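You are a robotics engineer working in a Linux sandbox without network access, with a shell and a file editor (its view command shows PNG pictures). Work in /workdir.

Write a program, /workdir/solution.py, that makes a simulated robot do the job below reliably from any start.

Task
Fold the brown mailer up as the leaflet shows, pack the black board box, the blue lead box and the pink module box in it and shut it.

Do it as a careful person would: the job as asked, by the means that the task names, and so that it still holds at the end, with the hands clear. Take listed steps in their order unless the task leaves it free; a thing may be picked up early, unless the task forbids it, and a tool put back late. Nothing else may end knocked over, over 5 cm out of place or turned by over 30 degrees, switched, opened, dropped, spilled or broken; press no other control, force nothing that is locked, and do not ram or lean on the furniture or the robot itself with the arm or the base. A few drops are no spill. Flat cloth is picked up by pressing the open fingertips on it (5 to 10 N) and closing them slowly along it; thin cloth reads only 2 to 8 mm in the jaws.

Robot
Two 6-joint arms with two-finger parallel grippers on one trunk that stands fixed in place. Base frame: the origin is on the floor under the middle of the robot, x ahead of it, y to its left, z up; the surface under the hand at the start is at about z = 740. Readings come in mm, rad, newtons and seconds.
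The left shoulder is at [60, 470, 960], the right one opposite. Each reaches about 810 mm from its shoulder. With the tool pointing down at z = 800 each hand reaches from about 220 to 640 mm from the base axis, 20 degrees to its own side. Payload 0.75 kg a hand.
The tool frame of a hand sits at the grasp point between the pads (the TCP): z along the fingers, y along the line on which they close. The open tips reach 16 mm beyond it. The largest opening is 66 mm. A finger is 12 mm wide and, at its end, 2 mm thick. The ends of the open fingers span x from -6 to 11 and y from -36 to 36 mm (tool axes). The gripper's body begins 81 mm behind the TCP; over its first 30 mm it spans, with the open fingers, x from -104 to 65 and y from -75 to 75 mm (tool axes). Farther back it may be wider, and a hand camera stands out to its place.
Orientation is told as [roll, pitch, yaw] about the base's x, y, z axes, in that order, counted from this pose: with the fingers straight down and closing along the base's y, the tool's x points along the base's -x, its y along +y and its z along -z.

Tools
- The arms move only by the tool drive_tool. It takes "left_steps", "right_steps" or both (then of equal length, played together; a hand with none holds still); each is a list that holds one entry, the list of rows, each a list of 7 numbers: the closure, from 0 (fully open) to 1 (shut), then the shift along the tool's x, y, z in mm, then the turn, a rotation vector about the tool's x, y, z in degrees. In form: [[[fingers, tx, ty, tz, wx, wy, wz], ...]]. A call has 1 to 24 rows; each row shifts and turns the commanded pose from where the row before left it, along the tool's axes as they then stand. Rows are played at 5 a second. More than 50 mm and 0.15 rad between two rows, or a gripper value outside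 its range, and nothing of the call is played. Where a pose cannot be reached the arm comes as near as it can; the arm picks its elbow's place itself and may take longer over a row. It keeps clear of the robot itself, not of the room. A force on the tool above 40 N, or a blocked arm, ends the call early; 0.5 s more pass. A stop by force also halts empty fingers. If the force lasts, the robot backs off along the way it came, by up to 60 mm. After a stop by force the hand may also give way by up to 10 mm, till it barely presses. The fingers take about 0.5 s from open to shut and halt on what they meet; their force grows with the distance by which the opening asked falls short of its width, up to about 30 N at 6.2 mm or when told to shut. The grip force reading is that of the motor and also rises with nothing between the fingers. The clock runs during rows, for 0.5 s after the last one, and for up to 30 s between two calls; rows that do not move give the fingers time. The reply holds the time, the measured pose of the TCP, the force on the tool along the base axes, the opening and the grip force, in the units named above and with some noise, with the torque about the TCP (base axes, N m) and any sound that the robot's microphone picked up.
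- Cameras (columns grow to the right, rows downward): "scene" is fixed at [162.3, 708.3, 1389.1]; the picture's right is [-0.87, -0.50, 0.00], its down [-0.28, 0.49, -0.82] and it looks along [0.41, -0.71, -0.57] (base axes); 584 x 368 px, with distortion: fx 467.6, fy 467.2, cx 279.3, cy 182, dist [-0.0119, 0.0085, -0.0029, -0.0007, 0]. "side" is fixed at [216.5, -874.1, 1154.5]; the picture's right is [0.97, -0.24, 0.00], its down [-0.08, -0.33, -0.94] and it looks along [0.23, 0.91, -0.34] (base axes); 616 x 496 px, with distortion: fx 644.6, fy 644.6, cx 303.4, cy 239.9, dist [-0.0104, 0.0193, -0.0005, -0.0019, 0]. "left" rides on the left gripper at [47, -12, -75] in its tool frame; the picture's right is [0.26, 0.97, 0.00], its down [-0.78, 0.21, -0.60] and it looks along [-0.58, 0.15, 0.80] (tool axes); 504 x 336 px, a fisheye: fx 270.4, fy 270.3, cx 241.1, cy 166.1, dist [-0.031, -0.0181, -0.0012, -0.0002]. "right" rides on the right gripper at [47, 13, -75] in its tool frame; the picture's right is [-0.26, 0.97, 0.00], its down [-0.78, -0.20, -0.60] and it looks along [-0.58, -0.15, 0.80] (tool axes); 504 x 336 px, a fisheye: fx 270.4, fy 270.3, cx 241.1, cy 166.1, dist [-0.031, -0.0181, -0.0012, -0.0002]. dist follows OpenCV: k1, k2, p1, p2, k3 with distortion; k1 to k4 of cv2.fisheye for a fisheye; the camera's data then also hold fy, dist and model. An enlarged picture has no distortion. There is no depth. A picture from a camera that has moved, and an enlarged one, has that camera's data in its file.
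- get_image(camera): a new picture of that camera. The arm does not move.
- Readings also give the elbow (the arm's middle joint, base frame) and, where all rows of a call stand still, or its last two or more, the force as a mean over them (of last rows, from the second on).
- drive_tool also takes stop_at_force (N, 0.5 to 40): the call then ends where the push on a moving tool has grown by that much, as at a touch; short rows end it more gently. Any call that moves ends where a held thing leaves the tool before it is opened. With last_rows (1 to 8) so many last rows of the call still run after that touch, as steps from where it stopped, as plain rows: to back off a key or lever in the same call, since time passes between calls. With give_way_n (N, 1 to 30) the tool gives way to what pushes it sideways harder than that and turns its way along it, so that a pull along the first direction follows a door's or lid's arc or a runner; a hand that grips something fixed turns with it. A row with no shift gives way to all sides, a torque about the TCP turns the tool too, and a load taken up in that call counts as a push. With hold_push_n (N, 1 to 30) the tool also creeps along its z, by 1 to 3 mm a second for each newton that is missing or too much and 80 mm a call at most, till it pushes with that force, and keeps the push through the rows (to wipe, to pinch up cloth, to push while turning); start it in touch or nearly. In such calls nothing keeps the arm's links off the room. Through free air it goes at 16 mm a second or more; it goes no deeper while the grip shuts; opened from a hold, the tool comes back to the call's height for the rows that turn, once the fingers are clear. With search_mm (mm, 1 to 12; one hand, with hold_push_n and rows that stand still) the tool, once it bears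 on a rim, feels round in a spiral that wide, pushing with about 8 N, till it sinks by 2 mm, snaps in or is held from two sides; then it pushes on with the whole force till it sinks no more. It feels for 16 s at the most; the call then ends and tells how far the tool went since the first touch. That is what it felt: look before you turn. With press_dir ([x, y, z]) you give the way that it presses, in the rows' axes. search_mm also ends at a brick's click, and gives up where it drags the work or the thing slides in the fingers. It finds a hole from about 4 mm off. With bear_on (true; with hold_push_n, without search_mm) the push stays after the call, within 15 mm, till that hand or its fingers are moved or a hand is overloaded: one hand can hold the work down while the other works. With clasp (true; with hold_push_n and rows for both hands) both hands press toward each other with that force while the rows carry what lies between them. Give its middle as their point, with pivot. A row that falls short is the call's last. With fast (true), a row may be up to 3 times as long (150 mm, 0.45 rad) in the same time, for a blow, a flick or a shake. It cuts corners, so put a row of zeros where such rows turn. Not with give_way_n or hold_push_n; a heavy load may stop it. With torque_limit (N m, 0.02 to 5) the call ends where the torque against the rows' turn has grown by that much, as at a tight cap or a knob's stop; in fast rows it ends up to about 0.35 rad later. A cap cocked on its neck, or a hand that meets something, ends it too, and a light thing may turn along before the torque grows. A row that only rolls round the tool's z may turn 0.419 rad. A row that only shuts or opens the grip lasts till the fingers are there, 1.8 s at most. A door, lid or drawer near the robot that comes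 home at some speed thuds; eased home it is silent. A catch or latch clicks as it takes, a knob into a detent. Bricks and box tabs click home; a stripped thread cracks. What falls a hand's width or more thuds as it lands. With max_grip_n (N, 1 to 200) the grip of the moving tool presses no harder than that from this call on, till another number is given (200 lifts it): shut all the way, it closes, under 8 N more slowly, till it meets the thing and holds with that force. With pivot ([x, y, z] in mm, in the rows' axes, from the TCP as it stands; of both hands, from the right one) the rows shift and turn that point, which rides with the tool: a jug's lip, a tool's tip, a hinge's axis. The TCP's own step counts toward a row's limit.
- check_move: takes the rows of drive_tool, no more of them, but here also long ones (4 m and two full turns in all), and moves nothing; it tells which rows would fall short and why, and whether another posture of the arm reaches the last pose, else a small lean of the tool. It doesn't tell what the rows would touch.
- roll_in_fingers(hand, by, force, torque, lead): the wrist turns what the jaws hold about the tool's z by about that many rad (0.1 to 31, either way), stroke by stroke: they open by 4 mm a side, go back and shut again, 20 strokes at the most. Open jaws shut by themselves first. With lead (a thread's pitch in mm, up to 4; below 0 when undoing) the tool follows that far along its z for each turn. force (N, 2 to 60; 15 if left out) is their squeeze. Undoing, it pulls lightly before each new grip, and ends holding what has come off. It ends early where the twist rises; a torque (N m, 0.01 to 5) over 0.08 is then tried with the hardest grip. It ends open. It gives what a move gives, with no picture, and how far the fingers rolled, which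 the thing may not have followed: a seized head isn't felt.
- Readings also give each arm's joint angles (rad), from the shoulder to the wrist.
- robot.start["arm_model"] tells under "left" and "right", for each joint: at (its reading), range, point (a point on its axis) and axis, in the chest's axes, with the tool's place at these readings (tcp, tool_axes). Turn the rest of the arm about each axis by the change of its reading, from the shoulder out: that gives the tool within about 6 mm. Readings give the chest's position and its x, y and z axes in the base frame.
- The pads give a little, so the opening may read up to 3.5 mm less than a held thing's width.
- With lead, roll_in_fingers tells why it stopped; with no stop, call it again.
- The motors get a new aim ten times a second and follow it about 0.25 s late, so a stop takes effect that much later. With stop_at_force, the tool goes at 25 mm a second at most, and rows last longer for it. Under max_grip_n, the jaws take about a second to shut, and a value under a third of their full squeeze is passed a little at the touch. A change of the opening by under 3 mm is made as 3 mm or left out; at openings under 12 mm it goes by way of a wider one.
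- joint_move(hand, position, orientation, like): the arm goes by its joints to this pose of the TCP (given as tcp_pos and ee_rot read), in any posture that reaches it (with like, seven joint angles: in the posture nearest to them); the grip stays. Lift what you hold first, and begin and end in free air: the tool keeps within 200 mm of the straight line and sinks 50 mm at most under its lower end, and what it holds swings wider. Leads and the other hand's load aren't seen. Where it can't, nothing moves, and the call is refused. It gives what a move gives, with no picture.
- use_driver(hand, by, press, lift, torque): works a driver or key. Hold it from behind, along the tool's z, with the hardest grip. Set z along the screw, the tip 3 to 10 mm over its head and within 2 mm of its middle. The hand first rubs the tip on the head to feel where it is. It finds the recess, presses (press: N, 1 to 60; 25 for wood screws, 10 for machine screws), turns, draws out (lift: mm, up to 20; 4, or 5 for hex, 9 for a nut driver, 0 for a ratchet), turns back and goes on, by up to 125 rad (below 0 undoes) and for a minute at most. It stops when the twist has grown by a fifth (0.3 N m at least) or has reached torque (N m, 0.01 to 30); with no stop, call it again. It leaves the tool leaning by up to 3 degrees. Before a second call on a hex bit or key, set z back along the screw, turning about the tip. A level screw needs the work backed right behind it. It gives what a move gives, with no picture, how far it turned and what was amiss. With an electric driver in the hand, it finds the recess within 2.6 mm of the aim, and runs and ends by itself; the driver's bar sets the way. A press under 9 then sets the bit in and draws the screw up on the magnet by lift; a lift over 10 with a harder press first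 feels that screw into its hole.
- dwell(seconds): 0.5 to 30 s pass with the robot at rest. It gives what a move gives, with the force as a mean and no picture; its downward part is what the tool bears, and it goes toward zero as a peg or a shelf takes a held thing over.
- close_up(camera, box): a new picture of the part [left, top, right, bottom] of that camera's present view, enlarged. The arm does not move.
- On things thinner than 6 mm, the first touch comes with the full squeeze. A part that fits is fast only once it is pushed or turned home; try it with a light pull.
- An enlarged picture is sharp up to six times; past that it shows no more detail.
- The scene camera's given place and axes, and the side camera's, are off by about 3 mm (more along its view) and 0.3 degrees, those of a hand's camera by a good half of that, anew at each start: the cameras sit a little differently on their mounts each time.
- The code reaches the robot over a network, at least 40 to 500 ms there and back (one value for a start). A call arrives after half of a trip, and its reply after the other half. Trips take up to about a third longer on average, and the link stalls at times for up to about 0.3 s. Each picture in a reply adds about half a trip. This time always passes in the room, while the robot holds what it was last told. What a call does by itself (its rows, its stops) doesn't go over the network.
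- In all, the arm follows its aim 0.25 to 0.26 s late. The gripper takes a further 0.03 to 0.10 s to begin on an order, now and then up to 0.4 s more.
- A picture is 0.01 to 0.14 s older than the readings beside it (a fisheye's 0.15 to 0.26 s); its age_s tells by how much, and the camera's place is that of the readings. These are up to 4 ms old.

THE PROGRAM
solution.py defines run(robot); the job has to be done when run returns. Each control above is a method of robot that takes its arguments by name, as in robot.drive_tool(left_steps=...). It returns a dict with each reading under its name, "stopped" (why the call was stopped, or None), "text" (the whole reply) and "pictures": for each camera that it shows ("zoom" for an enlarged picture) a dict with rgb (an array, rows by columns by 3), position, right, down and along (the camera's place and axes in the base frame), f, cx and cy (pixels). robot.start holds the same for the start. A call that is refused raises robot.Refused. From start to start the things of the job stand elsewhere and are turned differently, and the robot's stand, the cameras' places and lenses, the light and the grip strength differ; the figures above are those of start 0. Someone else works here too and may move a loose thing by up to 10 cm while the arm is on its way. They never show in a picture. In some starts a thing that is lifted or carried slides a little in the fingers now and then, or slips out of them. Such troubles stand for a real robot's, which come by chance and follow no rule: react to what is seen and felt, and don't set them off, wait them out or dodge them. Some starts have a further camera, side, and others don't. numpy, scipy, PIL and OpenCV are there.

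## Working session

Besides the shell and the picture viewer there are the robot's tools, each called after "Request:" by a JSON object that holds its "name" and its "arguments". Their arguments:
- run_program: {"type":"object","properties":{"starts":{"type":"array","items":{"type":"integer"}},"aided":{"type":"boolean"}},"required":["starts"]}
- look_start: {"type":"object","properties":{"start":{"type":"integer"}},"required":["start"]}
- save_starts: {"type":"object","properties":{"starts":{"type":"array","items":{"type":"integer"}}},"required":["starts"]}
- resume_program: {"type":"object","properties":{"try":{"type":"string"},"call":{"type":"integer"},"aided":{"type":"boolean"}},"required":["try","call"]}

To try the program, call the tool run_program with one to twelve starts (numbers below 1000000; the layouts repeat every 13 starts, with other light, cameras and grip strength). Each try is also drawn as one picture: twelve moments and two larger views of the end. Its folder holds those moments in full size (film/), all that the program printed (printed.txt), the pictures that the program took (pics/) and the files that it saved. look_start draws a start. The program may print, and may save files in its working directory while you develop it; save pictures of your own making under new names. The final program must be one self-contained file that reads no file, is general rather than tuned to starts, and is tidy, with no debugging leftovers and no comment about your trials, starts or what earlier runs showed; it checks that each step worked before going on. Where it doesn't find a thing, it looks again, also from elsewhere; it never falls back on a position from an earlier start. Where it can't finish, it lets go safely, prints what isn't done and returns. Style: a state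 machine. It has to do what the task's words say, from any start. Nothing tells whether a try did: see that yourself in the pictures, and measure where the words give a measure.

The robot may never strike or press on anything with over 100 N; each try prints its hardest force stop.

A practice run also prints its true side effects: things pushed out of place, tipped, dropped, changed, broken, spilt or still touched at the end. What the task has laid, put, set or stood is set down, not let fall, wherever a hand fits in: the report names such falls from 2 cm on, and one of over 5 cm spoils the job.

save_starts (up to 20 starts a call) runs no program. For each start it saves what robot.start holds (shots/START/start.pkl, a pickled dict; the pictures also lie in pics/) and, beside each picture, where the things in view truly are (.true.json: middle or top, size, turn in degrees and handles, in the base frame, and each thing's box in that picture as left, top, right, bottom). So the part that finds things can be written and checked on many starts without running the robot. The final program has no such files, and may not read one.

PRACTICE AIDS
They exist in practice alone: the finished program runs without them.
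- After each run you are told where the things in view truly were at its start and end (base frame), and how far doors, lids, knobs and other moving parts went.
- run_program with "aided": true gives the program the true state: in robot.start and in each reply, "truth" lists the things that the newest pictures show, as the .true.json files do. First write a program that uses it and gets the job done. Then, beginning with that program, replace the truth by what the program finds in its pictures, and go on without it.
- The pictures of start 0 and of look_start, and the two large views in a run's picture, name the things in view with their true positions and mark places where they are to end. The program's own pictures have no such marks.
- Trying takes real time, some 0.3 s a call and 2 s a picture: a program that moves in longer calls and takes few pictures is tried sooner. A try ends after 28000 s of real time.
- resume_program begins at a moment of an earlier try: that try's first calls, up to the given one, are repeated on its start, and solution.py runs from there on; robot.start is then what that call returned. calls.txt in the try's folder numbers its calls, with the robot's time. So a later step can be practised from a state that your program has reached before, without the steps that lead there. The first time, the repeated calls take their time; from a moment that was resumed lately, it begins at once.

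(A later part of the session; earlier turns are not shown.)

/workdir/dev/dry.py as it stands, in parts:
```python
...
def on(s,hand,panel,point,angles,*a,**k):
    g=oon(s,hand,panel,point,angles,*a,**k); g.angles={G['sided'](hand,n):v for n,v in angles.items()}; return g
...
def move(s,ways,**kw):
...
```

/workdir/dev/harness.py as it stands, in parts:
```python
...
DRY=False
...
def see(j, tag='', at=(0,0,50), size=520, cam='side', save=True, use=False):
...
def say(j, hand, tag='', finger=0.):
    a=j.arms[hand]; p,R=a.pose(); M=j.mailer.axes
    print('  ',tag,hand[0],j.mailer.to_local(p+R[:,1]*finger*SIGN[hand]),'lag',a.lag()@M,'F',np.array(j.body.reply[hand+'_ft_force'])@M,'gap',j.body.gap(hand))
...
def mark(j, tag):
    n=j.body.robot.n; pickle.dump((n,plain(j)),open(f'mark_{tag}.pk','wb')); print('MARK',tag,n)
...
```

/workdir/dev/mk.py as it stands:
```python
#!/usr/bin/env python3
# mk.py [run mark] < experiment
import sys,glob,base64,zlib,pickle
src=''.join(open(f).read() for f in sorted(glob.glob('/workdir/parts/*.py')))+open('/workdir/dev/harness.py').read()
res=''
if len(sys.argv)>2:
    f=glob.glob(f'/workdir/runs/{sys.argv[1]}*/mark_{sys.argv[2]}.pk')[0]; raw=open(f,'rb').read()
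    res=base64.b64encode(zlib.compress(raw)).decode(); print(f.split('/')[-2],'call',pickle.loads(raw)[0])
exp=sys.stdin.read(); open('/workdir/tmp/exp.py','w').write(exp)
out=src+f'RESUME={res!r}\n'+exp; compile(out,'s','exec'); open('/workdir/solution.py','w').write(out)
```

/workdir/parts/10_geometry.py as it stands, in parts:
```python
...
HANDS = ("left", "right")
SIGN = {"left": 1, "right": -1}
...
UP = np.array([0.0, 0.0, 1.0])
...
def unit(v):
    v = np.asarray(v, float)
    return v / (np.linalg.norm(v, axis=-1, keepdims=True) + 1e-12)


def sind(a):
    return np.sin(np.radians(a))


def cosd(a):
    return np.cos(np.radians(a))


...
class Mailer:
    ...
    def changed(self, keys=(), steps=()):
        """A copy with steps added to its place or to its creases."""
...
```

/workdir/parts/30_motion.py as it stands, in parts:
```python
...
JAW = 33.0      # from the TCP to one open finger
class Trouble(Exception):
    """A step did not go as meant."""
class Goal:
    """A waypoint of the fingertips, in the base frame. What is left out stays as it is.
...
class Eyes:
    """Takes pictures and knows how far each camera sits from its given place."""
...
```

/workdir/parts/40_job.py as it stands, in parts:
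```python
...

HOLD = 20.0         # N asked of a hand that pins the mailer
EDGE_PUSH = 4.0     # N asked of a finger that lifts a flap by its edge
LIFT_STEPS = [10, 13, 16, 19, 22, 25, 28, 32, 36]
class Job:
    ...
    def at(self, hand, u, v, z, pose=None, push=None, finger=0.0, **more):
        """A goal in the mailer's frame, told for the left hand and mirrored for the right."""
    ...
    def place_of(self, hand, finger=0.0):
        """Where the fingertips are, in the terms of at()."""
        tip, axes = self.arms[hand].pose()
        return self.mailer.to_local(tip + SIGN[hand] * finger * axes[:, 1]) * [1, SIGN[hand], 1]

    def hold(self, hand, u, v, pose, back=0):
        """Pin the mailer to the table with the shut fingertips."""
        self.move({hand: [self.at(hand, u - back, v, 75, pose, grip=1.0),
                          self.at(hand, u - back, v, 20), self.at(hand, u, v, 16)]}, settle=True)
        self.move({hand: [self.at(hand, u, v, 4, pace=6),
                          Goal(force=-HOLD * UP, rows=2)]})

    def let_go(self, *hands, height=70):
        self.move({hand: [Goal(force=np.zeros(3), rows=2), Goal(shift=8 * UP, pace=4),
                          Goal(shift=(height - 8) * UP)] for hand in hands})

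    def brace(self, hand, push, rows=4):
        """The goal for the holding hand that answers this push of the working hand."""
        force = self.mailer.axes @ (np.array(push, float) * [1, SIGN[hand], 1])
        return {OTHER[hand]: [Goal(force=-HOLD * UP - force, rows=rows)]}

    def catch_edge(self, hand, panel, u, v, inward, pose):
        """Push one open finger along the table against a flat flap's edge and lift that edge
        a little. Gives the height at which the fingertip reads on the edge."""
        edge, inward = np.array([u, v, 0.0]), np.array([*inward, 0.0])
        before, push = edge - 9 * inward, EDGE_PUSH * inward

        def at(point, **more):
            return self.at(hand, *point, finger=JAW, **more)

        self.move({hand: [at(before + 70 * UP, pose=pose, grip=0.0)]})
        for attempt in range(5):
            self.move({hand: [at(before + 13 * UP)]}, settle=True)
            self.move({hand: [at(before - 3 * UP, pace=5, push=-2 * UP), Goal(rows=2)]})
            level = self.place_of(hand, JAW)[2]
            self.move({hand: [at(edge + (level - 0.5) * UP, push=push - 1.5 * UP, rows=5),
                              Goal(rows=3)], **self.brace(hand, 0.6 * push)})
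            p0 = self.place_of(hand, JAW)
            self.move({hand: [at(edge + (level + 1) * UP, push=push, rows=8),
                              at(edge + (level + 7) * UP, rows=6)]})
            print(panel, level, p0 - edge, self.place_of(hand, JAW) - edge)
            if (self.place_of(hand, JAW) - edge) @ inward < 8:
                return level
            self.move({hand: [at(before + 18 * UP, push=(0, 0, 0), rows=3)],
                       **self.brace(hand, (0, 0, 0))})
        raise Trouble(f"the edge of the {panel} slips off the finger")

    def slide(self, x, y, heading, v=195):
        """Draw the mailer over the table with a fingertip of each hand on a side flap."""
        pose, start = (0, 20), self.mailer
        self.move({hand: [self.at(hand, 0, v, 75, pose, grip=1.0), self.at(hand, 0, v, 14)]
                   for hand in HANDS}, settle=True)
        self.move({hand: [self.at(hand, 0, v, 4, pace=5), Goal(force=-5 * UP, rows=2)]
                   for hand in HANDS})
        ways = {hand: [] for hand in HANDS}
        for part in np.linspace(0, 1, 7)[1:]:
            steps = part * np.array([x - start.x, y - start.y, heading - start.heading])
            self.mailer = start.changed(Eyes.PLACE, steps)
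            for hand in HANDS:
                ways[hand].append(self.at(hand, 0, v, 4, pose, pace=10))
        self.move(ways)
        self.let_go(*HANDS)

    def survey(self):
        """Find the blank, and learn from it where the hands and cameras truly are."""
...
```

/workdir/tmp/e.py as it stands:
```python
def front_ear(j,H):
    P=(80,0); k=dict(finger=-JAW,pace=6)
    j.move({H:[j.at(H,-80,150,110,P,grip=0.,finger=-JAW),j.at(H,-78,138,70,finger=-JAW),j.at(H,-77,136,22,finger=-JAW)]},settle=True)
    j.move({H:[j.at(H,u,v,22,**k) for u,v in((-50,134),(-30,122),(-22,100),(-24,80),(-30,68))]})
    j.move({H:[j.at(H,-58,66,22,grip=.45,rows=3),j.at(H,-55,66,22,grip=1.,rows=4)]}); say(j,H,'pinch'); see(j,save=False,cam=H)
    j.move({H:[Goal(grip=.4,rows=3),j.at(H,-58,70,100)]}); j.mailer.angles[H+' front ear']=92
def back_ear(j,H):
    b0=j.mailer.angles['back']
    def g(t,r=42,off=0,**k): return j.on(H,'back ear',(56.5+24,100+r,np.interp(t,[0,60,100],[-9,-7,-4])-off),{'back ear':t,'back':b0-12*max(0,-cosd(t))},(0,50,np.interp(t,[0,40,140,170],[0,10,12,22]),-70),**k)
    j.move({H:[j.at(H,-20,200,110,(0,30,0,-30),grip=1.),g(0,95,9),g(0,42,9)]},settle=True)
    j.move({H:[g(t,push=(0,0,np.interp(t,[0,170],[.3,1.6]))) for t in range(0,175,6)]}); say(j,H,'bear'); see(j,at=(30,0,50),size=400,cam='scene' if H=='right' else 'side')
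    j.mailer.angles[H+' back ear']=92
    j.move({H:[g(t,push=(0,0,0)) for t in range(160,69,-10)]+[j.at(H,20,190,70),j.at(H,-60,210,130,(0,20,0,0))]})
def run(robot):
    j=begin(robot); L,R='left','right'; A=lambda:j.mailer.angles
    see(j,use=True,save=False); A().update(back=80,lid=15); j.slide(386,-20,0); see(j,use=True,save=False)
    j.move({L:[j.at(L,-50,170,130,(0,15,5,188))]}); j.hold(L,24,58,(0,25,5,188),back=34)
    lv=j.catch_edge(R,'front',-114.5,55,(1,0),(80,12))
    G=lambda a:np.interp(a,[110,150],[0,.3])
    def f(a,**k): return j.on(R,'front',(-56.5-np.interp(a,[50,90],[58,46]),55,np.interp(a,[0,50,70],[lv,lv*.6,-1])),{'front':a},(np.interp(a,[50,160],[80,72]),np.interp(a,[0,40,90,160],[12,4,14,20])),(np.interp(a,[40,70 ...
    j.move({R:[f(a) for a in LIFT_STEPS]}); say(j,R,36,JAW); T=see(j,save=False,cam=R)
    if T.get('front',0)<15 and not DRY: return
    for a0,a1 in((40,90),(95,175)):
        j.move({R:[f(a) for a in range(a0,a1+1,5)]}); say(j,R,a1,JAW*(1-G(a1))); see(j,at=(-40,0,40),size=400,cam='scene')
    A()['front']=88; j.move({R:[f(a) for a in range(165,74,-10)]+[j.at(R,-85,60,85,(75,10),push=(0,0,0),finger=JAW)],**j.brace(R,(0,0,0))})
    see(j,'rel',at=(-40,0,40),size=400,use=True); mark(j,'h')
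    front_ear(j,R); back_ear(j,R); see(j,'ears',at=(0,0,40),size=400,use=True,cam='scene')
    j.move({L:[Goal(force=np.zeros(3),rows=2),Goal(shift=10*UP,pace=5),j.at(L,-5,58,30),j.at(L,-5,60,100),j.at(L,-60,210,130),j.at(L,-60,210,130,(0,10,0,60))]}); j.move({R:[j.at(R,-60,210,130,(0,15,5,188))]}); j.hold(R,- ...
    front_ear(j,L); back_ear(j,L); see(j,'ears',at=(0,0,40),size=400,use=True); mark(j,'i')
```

Request:
{"name": "resume_program", "arguments": {"try": "025_start5", "call": 80, "aided": true}}

```text
start 5: the program crashed; ended at 208 s after 47 calls; force stops 0; side effects: sample mailer is still touched; picture: runs/026_start5/film.png
truly, at the start (base frame, mm): brown mailer middle [322.0, 14.0, 741.0], turned -84.0 degrees; black board box middle [491.0, -435.0, 749.0], turned 21.0 degrees; brown mailer inside top [326.0, 15.0, 743.0], turned -84.0 degrees; blue lead box middle [567.0, 263.0, 750.0], turned -77.0 degrees; pink module box middle [413.0, -306.0, 757.0], turned 126.0 degrees; brown mailer back wall middle [407.0, 23.0, 741.0], turned to -0.0 degrees (shut 90.0, open 0.0); brown mailer left outer wall middle [308.0, 146.0, 741.0], turned to -0.0 degrees (shut 90.0, open 0.0); brown mailer left back ear middle [393.0, 147.0, 741.0], turned to 0.0 degrees (shut 90.0, open 0.0); brown mailer right inner wall middle [342.0, -181.0, 741.0], turned to 0.0 degrees (shut 90.0, open 0.0); brown mailer right wall top middle [339.0, -150.0, 741.0], turned to 0.0 degrees (shut 90.0, open 0.0); brown mailer front wall middle [237.0, 6.0, 741.0], turned to 0.0 degrees (shut 90.0, open 0.0); brown mailer left wall top middle [305.0, 178.0, 741.0], turned to 0.0 degrees (shut 90.0, open 0.0); brown mailer right outer wall middle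 [335.0, -118.0, 741.0], turned to -0.0 degrees (shut 90.0, open 0.0); brown mailer left front ear middle [225.0, 130.0, 741.0], turned to -0.0 degrees (shut 90.0, open 0.0); brown mailer lid middle [490.0, 32.0, 741.0], turned to -0.0 degrees (shut 90.0, open 0.0); brown mailer right back ear middle [418.0, -101.0, 741.0], turned to 0.0 degrees (shut 90.0, open 0.0)
truly, at the end (base frame, mm): brown mailer middle [386.0, -18.0, 741.0], turned -85.0 degrees; black board box middle [491.0, -435.0, 749.0], turned 21.0 degrees; brown mailer inside top [390.0, -18.0, 743.0], turned -85.0 degrees; blue lead box middle [567.0, 263.0, 750.0], turned -77.0 degrees; pink module box middle [414.0, -382.0, 757.0], turned 104.0 degrees; brown mailer front wall middle [301.0, -26.0, 742.0], turned to 0.6 degrees (shut 90.0, open 0.0); brown mailer left outer wall middle [374.0, 114.0, 742.0], turned to 0.2 degrees (shut 90.0, open 0.0); brown mailer left back ear middle [441.0, 113.0, 767.0], turned to -1.1 degrees (shut 90.0, open 0.0); brown mailer back wall middle [453.0, -12.0, 769.0], turned to 68.6 degrees (shut 90.0, open 0.0); brown mailer right front ear middle [314.0, -150.0, 742.0], turned to 0.2 degrees (shut 90.0, open 0.0); brown mailer left wall top middle [371.0, 146.0, 742.0], turned to -0.1 degrees (shut 90.0, open 0.0); brown mailer left front ear middle [291.0, 99.0, 742.0], turned to 1.2 degrees (shut 90.0, open 0.0); brown mailer left lid wing middle [459.0, 103.0, 851.0], turned to -0.3 degrees (shut 90.0, open 0.0); brown mailer lid middle [470.0, -10.0, 850.0], turned to 15.1 degrees (shut 90.0, open 0.0); brown mailer left inner wall middle [368.0, 178.0, 742.0], turned to 0.0 degrees (shut 90.0, open 0.0); brown mailer right outer wall middle [399.0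, -150.0, 742.0], turned to 0.2 degrees (shut 90.0, open 0.0)
truly, parts that move: brown mailer back wall turns from 90 (shut) to 0 (open) degrees: -0 at the start, -0.1 to 73 on the way, 68.6 at the end; brown mailer left outer wall turns from 90 (shut) to 0 (open) degrees: -0 at the start, -1.6 to 0.4 on the way, 0.2 at the end; brown mailer left back ear turns from 90 (shut) to 0 (open) degrees: 0 at the start, -11.3 to 0.1 on the way, -1.1 at the end; brown mailer right inner wall turns from 90 (shut) to 0 (open) degrees: 0 at the start, 0 to 0.2 on the way, 0.1 at the end; brown mailer right wall top turns from 90 (shut) to 0 (open) degrees: 0 at the start, -0.2 to 0.2 on the way, -0.1 at the end; brown mailer front wall turns from 90 (shut) to 0 (open) degrees: 0 at the start, 0 to 5.2 on the way, 0.6 at the end; brown mailer left wall top turns from 90 (shut) to 0 (open) degrees: 0 at the start, -0.7 to 1.2 on the way, -0.1 at the end; brown mailer right outer wall turns from 90 (shut) to 0 (open) degrees: -0 at the start, -0 to 0.3 on the way, 0.2 at the end
T   (332.0, -21.0, 741.0, -2.0, 0) back=81 lid=8 RW=-5
T   (378.0, -20.0, 741.0, 0.0, 0) back=78 lid=10 RW=-5
front 1.3206583465229187 [5.3 2.8 0.9] [24.6  9.6 10.3]
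front 0.5942940498752023 [11.   3.1  1.2] [12.1  4.5  6.5]
front 1.0351744474795623 [13.1  6.3  0.7] [14.3  7.3  5.8]
front 0.7996455092961696 [15.3  6.6  0.8] [15.5  6.9  5.2]
front 0.32834113301089474 [14.9  4.   1.1] [16.   4.3  5.4]
Traceback (most recent call last):
  File "solution.py", line 864, in run
    lv=j.catch_edge(R,'front',-114.5,55,(1,0),(80,12))
  File "solution.py", line 733, in catch_edge
    raise Trouble(f"the edge of the {panel} slips off the finger")
<run_path>.Trouble: the edge of the front slips off the finger
```

```bash
cd /workdir && python3 - <<'E'
s=open('parts/40_job.py').read()
a=s.index("        for attempt in range(5):\n            self.move({hand: [at(before + 13"); b=s.index("        raise Trouble(f\"the edge of the")
s=s[:a]+'''        for attempt in range(5):
            self.move({hand: [at(before + 13 * UP)]}, settle=True)
            self.move({hand: [at(before - 3 * UP, pace=5, push=-2 * UP), Goal(rows=2)]})
            level = self.place_of(hand, JAW)[2]
            self.move({hand: [at(edge + (level - 0.5) * UP, push=push - 1.5 * UP, rows=6),
                              Goal(rows=4)], **self.brace(hand, 0.85 * push, rows=7)})
            met = (self.place_of(hand, JAW) - edge) @ inward
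            self.move({hand: [at(edge + (level + 1) * UP, push=push, rows=8),
                              at(edge + (level + 3) * UP, rows=4), Goal(rows=2),
                              at(edge + (level + 7) * UP, rows=6)]})
            lifted = (self.place_of(hand, JAW) - edge) @ inward
            print(panel, round(level, 1), round(met, 1), round(lifted, 1))
            if lifted - met < 4 and lifted < 13:
                self.shifted(hand, max(lifted - 3, 0) * inward)
                return level
            self.move({hand: [at(before + 18 * UP, push=(0, 0, 0), rows=3)],
                       **self.brace(hand, (0, 0, 0))})
'''+s[b:]
s=s.replace('''    def hold(self''','''    def shifted(self, hand, way):
        """Note that the mailer has moved this way, in the terms of at()."""
        step = self.mailer.axes @ (way * [1, SIGN[hand], 1])
        self.mailer = self.mailer.changed(("x", "y"), step)

    def hold(self''')
s=s.replace("EDGE_PUSH = 4.0","EDGE_PUSH = 3.5").replace("HOLD = 20.0","HOLD = 22.0")
a=s.index("        ways = {hand: [] for hand in HANDS}\n        for part in np.linspace(0, 1, 7)"); b=s.index("        self.move(ways)\n        self.let_go(*HANDS)")
s=s[:a]+'''        ways = {hand: [] for hand in HANDS}
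        last = {hand: self.at(hand, 0, v, 4).point for hand in HANDS}
        for part in np.linspace(0, 1, 7)[1:]:
            steps = part * np.array([x - start.x, y - start.y, heading - start.heading])
            self.mailer = start.changed(Eyes.PLACE, steps)
            for hand in HANDS:
                goal = self.at(hand, 0, v, 4, pose, pace=10)
                goal.force, last[hand] = unit(goal.point - last[hand]) - 5 * UP, goal.point
                ways[hand].append(goal)
'''+s[b:]
open('parts/40_job.py','w').write(s)
e=open('tmp/e.py').read()
e=e.replace("j.hold(L,24,58,(0,25,5,188),back=34)","j.hold(L,24,20,(0,24,5,188),back=34)").replace("-114.5,55,(1,0),(80,12)","-114.5,88,(1,0),(84,12)").replace("[58,46]),55,","[58,46]),88,").replace("[80,72]","[84,76]").replace("(np.interp(a,[40,70],[4,0]),0,","(np.interp(a,[40,70,110],[3.5,1,2]),-.6,").replace("j.at(R,-85,60,85","j.at(R,-85,95,85").replace("j.at(L,-5,58,30),j.at(L,-5,60,100)","j.at(L,-5,20,30),j.at(L,-15,25,100)").replace("j.slide(386","j.slide(384")
e=e.replace("front_ear(j,R); back_ear(j,R)","j.move({L:[Goal(force=np.zeros(3),rows=2),Goal(shift=10*UP,pace=5),j.at(L,-5,20,30)]}); j.hold(L,-2,55,(0,20,5,188),back=10); front_ear(j,R); back_ear(j,R)").replace("j.at(L,-5,20,30),j.at(L,-15,25,100)","j.at(L,-15,55,100)")
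open('tmp/e.py','w').write(e)
E
python3 dev/mk.py 025 g < tmp/e.py && python3 dev/dry.py | grep -i "hands\|lim\|q5\|plate\|dry\|low" | cut -c1-110
```

```text
025_start5 call 80
run:18>catch_edge:726 plate 13
run:18>catch_edge:728 plate 14 lBODY-lid[0-9/10 0] lBODY-LW[0-9/10 0] r-front[5-9/10 7]
run:24 hands 20 lBODY-lid[0-16/17 0] lBODY-LW[0-16/17 0] rBODY-RW[16-16/17 6]
run:25 hands 21 lBODY-lid[0-11/12 0] lBODY-LW[0-11/12 0] r-front[0-9/12 7]
run:27>front_ear:4 hands 33 r-RFE[0-3/20 32]
run:27>front_ear:5 hands 23 r-front[3-6/7 36]
run:27>front_ear:6 hands 23
run:29>front_ear:4 hands 27 l-LFE[0-3/20 32]
run:29>front_ear:5 hands 18 l-front[3-6/7 36]
run:29>front_ear:6 hands 18
dry ok
```

Request:
{"name": "resume_program", "arguments": {"try": "025_start5", "call": 80, "aided": true}}

```text
start 5: the program ran to its end; ended at 166 s after 25 calls; force stops 0; side effects: sample mailer is still touched; picture: runs/027_start5/film.png
truly, at the start (base frame, mm): brown mailer middle [322.0, 14.0, 741.0], turned -84.0 degrees; black board box middle [491.0, -435.0, 749.0], turned 21.0 degrees; brown mailer inside top [326.0, 15.0, 743.0], turned -84.0 degrees; blue lead box middle [567.0, 263.0, 750.0], turned -77.0 degrees; pink module box middle [413.0, -306.0, 757.0], turned 126.0 degrees; brown mailer back wall middle [407.0, 23.0, 741.0], turned to -0.0 degrees (shut 90.0, open 0.0); brown mailer left outer wall middle [308.0, 146.0, 741.0], turned to -0.0 degrees (shut 90.0, open 0.0); brown mailer left back ear middle [393.0, 147.0, 741.0], turned to 0.0 degrees (shut 90.0, open 0.0); brown mailer right inner wall middle [342.0, -181.0, 741.0], turned to 0.0 degrees (shut 90.0, open 0.0); brown mailer right wall top middle [339.0, -150.0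, 741.0], turned to 0.0 degrees (shut 90.0, open 0.0); brown mailer front wall middle [237.0, 6.0, 741.0], turned to 0.0 degrees (shut 90.0, open 0.0); brown mailer left wall top middle [305.0, 178.0, 741.0], turned to 0.0 degrees (shut 90.0, open 0.0); brown mailer right outer wall middle [335.0, -118.0, 741.0], turned to -0.0 degrees (shut 90.0, open 0.0); brown mailer left front ear middle [225.0, 130.0, 741.0], turned to -0.0 degrees (shut 90.0, open 0.0); brown mailer lid middle [490.0, 32.0, 741.0], turned to -0.0 degrees (shut 90.0, open 0.0); brown mailer right back ear middle [418.0, -101.0, 741.0], turned to 0.0 degrees (shut 90.0, open 0.0)
truly, at the end (base frame, mm): brown mailer middle [380.0, -17.0, 741.0], turned -90.0 degrees; black board box middle [491.0, -435.0, 749.0], turned 21.0 degrees; brown mailer inside top [384.0, -17.0, 743.0], turned -90.0 degrees; blue lead box middle [567.0, 263.0, 750.0], turned -77.0 degrees; pink module box middle [414.0, -382.0, 757.0], turned 104.0 degrees; brown mailer back wall middle [446.0, -17.0, 769.0], turned to 71.3 degrees (shut 90.0, open 0.0); brown mailer right front ear middle [297.0, -143.0, 742.0], turned to 0.0 degrees (shut 90.0, open 0.0); brown mailer right outer wall middle [381.0, -150.0, 742.0], turned to 0.1 degrees (shut 90.0, open 0.0); brown mailer front wall middle [295.0, -18.0, 741.0], turned to 0.0 degrees (shut 90.0, open 0.0); brown mailer left back ear middle [445.0, 108.0, 768.0], turned to -1.1 degrees (shut 90.0, open 0.0); brown mailer left outer wall middle [379.0, 115.0, 742.0], turned to 0.7 degrees (shut 90.0, open 0.0); brown mailer right wall top middle [381.0, -182.0, 742.0], turned to -0.1 degrees (shut 90.0, open 0.0); brown mailer lid middle [459.0, -17.0, 851.0],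 turned to 15.0 degrees (shut 90.0, open 0.0); brown mailer right inner wall middle [382.0, -214.0, 742.0], turned to 0.1 degrees (shut 90.0, open 0.0); brown mailer right back ear middle [447.0, -142.0, 768.0], turned to -1.1 degrees (shut 90.0, open 0.0); brown mailer left wall top middle [379.0, 148.0, 742.0], turned to -0.1 degrees (shut 90.0, open 0.0)
truly, parts that move: brown mailer back wall turns from 90 (shut) to 0 (open) degrees: -0 at the start, -0 to 72 on the way, 71.3 at the end; brown mailer left outer wall turns from 90 (shut) to 0 (open) degrees: -0 at the start, -0 to 0.7 on the way, 0.7 at the end; brown mailer left back ear turns from 90 (shut) to 0 (open) degrees: 0 at the start, -1.1 to 0 on the way, -1.1 at the end; brown mailer right inner wall turns from 90 (shut) to 0 (open) degrees: 0 at the start, 0 to 0.1 on the way, 0.1 at the end; brown mailer right wall top turns from 90 (shut) to 0 (open) degrees: 0 at the start, -0.1 to 0 on the way, -0.1 at the end; brown mailer front wall turns from 90 (shut) to 0 (open) degrees: 0 at the start, 0 to 4.5 on the way, 0 at the end; brown mailer left wall top turns from 90 (shut) to 0 (open) degrees: 0 at the start, -0.7 to 0 on the way, -0.1 at the end; brown mailer right outer wall turns from 90 (shut) to 0 (open) degrees: -0 at the start, -0 to 0.1 on the way, 0.1 at the end
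T   (332.0, -21.0, 741.0, -2.0, 0) back=81 lid=8 RW=-5
T   (380.0, -19.0, 741.0, 0.0, 0) back=78 lid=11 RW=-5
front 0.6 2.6 3.4
   36 r [-90.7 -94.7  34. ] lag [13.3 -6.6  0.2] F [-0.8 -0.8 -2.1] gap 65.5
T   (380.0, -17.0, 741.0, 0.0, 0) back=71 lid=15
```

```bash
cd /workdir && sed -i 's/^LIFT_STEPS = .*/LIFT_STEPS = np.r_[7.5:20:0.75, 20:40:1.25]/; s/EDGE_PUSH = 3.5/EDGE_PUSH = 4.5/' parts/40_job.py && python3 - <<'E'
e=open('/workdir/tmp/e.py').read()
e=e.replace("[3.5,1,2]),-.6,","[4.5,1,2]),0,")
e=e.replace("""    j.move({R:[f(a) for a in LIFT_STEPS]}); say(j,R,36,JAW); T=see(j,save=False,cam=R)
""","""    mark(j,'g2')
    for c in np.array_split(LIFT_STEPS,5):
        j.move({R:[f(a) for a in c]}); say(j,R,c[-1],JAW); T=see(j,save=False,cam=R)
        if T.get('front',0)<2 and not DRY: return
""")
open('/workdir/tmp/e.py','w').write(e)
E
python3 dev/mk.py 025 g < tmp/e.py && python3 dev/dry.py | tail -1
```

```text
025_start5 call 80
dry ok
```

Request:
{"name": "resume_program", "arguments": {"try": "025_start5", "call": 80, "aided": true}}

```text
start 5: the program ran to its end; ended at 167 s after 26 calls; force stops 0; side effects: sample mailer is still touched; sample mailer lid is still touched; picture: runs/028_start5/film.png
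truly, at the start (base frame, mm): brown mailer middle [322.0, 14.0, 741.0], turned -84.0 degrees; black board box middle [491.0, -435.0, 749.0], turned 21.0 degrees; brown mailer inside top [326.0, 15.0, 743.0], turned -84.0 degrees; blue lead box middle [567.0, 263.0, 750.0], turned -77.0 degrees; pink module box middle [413.0, -306.0, 757.0], turned 126.0 degrees; brown mailer back wall middle [407.0, 23.0, 741.0], turned to -0.0 degrees (shut 90.0, open 0.0); brown mailer left outer wall middle [308.0, 146.0, 741.0], turned to -0.0 degrees (shut 90.0, open 0.0); brown mailer left back ear middle [393.0, 147.0, 741.0], turned to 0.0 degrees (shut 90.0, open 0.0); brown mailer right inner wall middle [342.0, -181.0, 741.0], turned to 0.0 degrees (shut 90.0, open 0.0); brown mailer right wall top middle [339.0, -150.0, 741.0], turned to 0.0 degrees (shut 90.0, open 0.0); brown mailer front wall middle [237.0, 6.0, 741.0], turned to 0.0 degrees (shut 90.0, open 0.0); brown mailer left wall top middle [305.0, 178.0, 741.0], turned to 0.0 degrees (shut 90.0, open 0.0); brown mailer right outer wall middle [335.0, -118.0, 741.0], turned to -0.0 degrees (shut 90.0, open 0.0); brown mailer left front ear middle [225.0, 130.0, 741.0], turned to -0.0 degrees (shut 90.0, open 0.0); brown mailer lid middle [490.0, 32.0, 741.0], turned to -0.0 degrees (shut 90.0, open 0.0); brown mailer right back ear middle [418.0, -101.0, 741.0], turned to 0.0 degrees (shut 90.0, open 0.0)
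truly, at the end (base frame, mm): brown mailer middle [382.0, -17.0, 741.0], turned -87.0 degrees; black board box middle [491.0, -435.0, 749.0], turned 21.0 degrees; brown mailer inside top [386.0, -17.0, 743.0], turned -87.0 degrees; blue lead box middle [567.0, 263.0, 750.0], turned -77.0 degrees; pink module box middle [414.0, -382.0, 757.0], turned 104.0 degrees; brown mailer right front ear middle [303.0, -146.0, 742.0], turned to 0.0 degrees (shut 90.0, open 0.0); brown mailer back wall middle [448.0, -15.0, 769.0], turned to 71.1 degrees (shut 90.0, open 0.0); brown mailer right outer wall middle [388.0, -150.0, 742.0], turned to 0.1 degrees (shut 90.0, open 0.0); brown mailer front wall middle [297.0, -21.0, 741.0], turned to 0.0 degrees (shut 90.0, open 0.0); brown mailer right wall top middle [389.0, -182.0, 742.0], turned to -0.1 degrees (shut 90.0, open 0.0); brown mailer left outer wall middle [376.0, 115.0, 742.0], turned to 0.5 degrees (shut 90.0, open 0.0); brown mailer left back ear middle [442.0, 110.0, 768.0], turned to -1.1 degrees (shut 90.0, open 0.0); brown mailer lid middle [461.0, -14.0, 851.0], turned to 15.0 degrees (shut 90.0, open 0.0); brown mailer right inner wall middle [390.0, -214.0, 742.0], turned to 0.1 degrees (shut 90.0, open 0.0); brown mailer right back ear middle [453.0, -139.0, 768.0], turned to -1.1 degrees (shut 90.0, open 0.0); brown mailer left wall top middle [374.0, 147.0, 742.0], turned to -0.1 degrees (shut 90.0, open 0.0)
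truly, parts that move: brown mailer back wall turns from 90 (shut) to 0 (open) degrees: -0 at the start, -0 to 71.6 on the way, 71.1 at the end; brown mailer left outer wall turns from 90 (shut) to 0 (open) degrees: -0 at the start, -0 to 0.5 on the way, 0.5 at the end; brown mailer left back ear turns from 90 (shut) to 0 (open) degrees: 0 at the start, -1.1 to 0 on the way, -1.1 at the end; brown mailer right inner wall turns from 90 (shut) to 0 (open) degrees: 0 at the start, 0 to 0.1 on the way, 0.1 at the end; brown mailer right wall top turns from 90 (shut) to 0 (open) degrees: 0 at the start, -0.1 to 0 on the way, -0.1 at the end; brown mailer front wall turns from 90 (shut) to 0 (open) degrees: 0 at the start, 0 to 7.9 on the way, 0 at the end; brown mailer left wall top turns from 90 (shut) to 0 (open) degrees: 0 at the start, -0.7 to 0 on the way, -0.1 at the end; brown mailer right outer wall turns from 90 (shut) to 0 (open) degrees: -0 at the start, -0 to 0.1 on the way, 0.1 at the end
T   (332.0, -21.0, 741.0, -2.0, 0) back=81 lid=8 RW=-5
T   (380.0, -19.0, 741.0, 0.0, 0) back=78 lid=12 RW=-5
front 0.8 3.5 5.4
MARK g2 102
   12.0 r [-108.9  -94.     9.3] lag [ 4.2 -5.1 -2.8] F [-8.1 -0.5 -3.8] gap 66.0
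T   (382.0, -17.0, 741.0, 2.0, 0) back=71 front=8 lid=15
   17.25 r [-89.4 -98.6  19.5] lag [ 22.6 -10.7   2.8] F [-0.1 -0.1 -0.7] gap 65.5
T   (382.0, -17.0, 741.0, 3.0, 0) back=71 lid=15
```

```bash
cd /workdir && python3 - <<'E'
e=open('/workdir/tmp/e.py').read()
a=e.index("    see(j,use=True,save=False); A().update(back=80"); b=e.index("    see(j,'rel',at=(-40,0,40),size=400,use=True); mark(j,'h')")
e=e[:a]+'''    see(j,use=True,save=False); A().update(back=80,lid=15); j.slide(398,-20,0); see(j,use=True,save=False)
    j.move({L:[j.at(L,-60,210,130,(0,15,5,188))]}); j.hold(L,-8,22,(0,25,0,188),back=10)
    V=55; lv=j.place_of(L)[2]
    j.move({L:[Goal(force=-4*UP,rows=2),j.at(L,-8,22,lv,(0,25,-26,188)),j.at(L,-8,22,lv+6,push=(0,0,0),rows=4)],R:[j.at(R,-122,V,70,(84,22,-8),grip=0.,finger=JAW)]})
    j.move({R:[j.at(R,-122,V,12,finger=JAW)]},settle=True); see(j,'tilt',at=(-40,0,40),size=400)
    def f(a,on=1,**k):
        g=np.interp(a,[110,150],[0,.3]); d=max(0,63-a)
        return j.on(R,'front',(-114.5+11*cosd(d),V,-11*sind(d)),{'front':a},(np.interp(a,[50,160],[84,74]),np.interp(a,[60,100],[22,16]),np.interp(a,[20,100],[-8,-14])),on*np.array([np.interp(a,[20,60,100],[3,1,1.5]),0,np.interp(a,[10,20,160],[1,3,4])]),finger=JAW*(1-g),grip=g,**k)
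    j.move({R:[j.at(R,-122,V,2,finger=JAW,pace=5),f(12,0,pace=4)]}); see(j,'under',save=False)
    j.move({L:[j.at(L,-8,22,4,(0,25,0,188),push=(-2,0,-HOLD),rows=8)],R:[f(13,rows=6)]}); say(j,R,13,JAW); see(j,'down',save=False)
    for a0,a1,br in((15,45,3),(48,105,3.5)):
        j.move({R:[f(a) for a in range(a0,a1+1,3)],**j.brace(R,(br,0,0),rows=8)}); say(j,R,a1,JAW); T=see(j,at=(-40,0,40),size=400)
        if T.get('front',0)<15 and not DRY: return
    j.move({R:[f(a,0) for a in range(100,44,-8)],**j.brace(R,(0,0,0))}); see(j,save=False)
    j.move({L:[Goal(force=np.zeros(3),rows=2),Goal(shift=10*UP,pace=5),j.at(L,22,22,14,(0,25,0,188)),j.at(L,22,22,4,pace=5),Goal(force=-HOLD*UP,rows=2)]})
    j.move({R:[f(a,min(1,(a-40)/50)) for a in range(50,121,5)],**j.brace(R,(3.5,0,0),rows=10)}); say(j,R,120,JAW); see(j,save=False)
    j.move({R:[f(a) for a in range(125,176,5)],**j.brace(R,(.5,0,0),rows=10)}); say(j,R,175,JAW*.7); see(j,at=(-40,0,40),size=400)
    A()['front']=88; j.move({R:[f(a,0) for a in range(165,74,-10)]+[j.at(R,-85,65,85,(75,10),finger=JAW)],**j.brace(R,(0,0,0))})
'''+e[b:]
open('/workdir/tmp/e.py','w').write(e)
E
python3 dev/mk.py 025 g < tmp/e.py && python3 dev/dry.py | sed 's/lBODY-lid\[[^]]*\]/./g; s/lBODY-LW\[[^]]*\]//g' | grep -v "_ear" | cut -c1-110
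```

```text
025_start5 call 80
run:17>hold:700 . lBODY-tuck[6-6/10 5]
run:17>hold:702 .
run:19 lim 5 . lBODY-back[2-13/14 0]  lBODY-tuck[3-13/14 0]
DRY FAIL Trouble('the place [276. -75. 752.] is out of reach') [('run', 20), ('plan', 504), ('leg', 527)]
```

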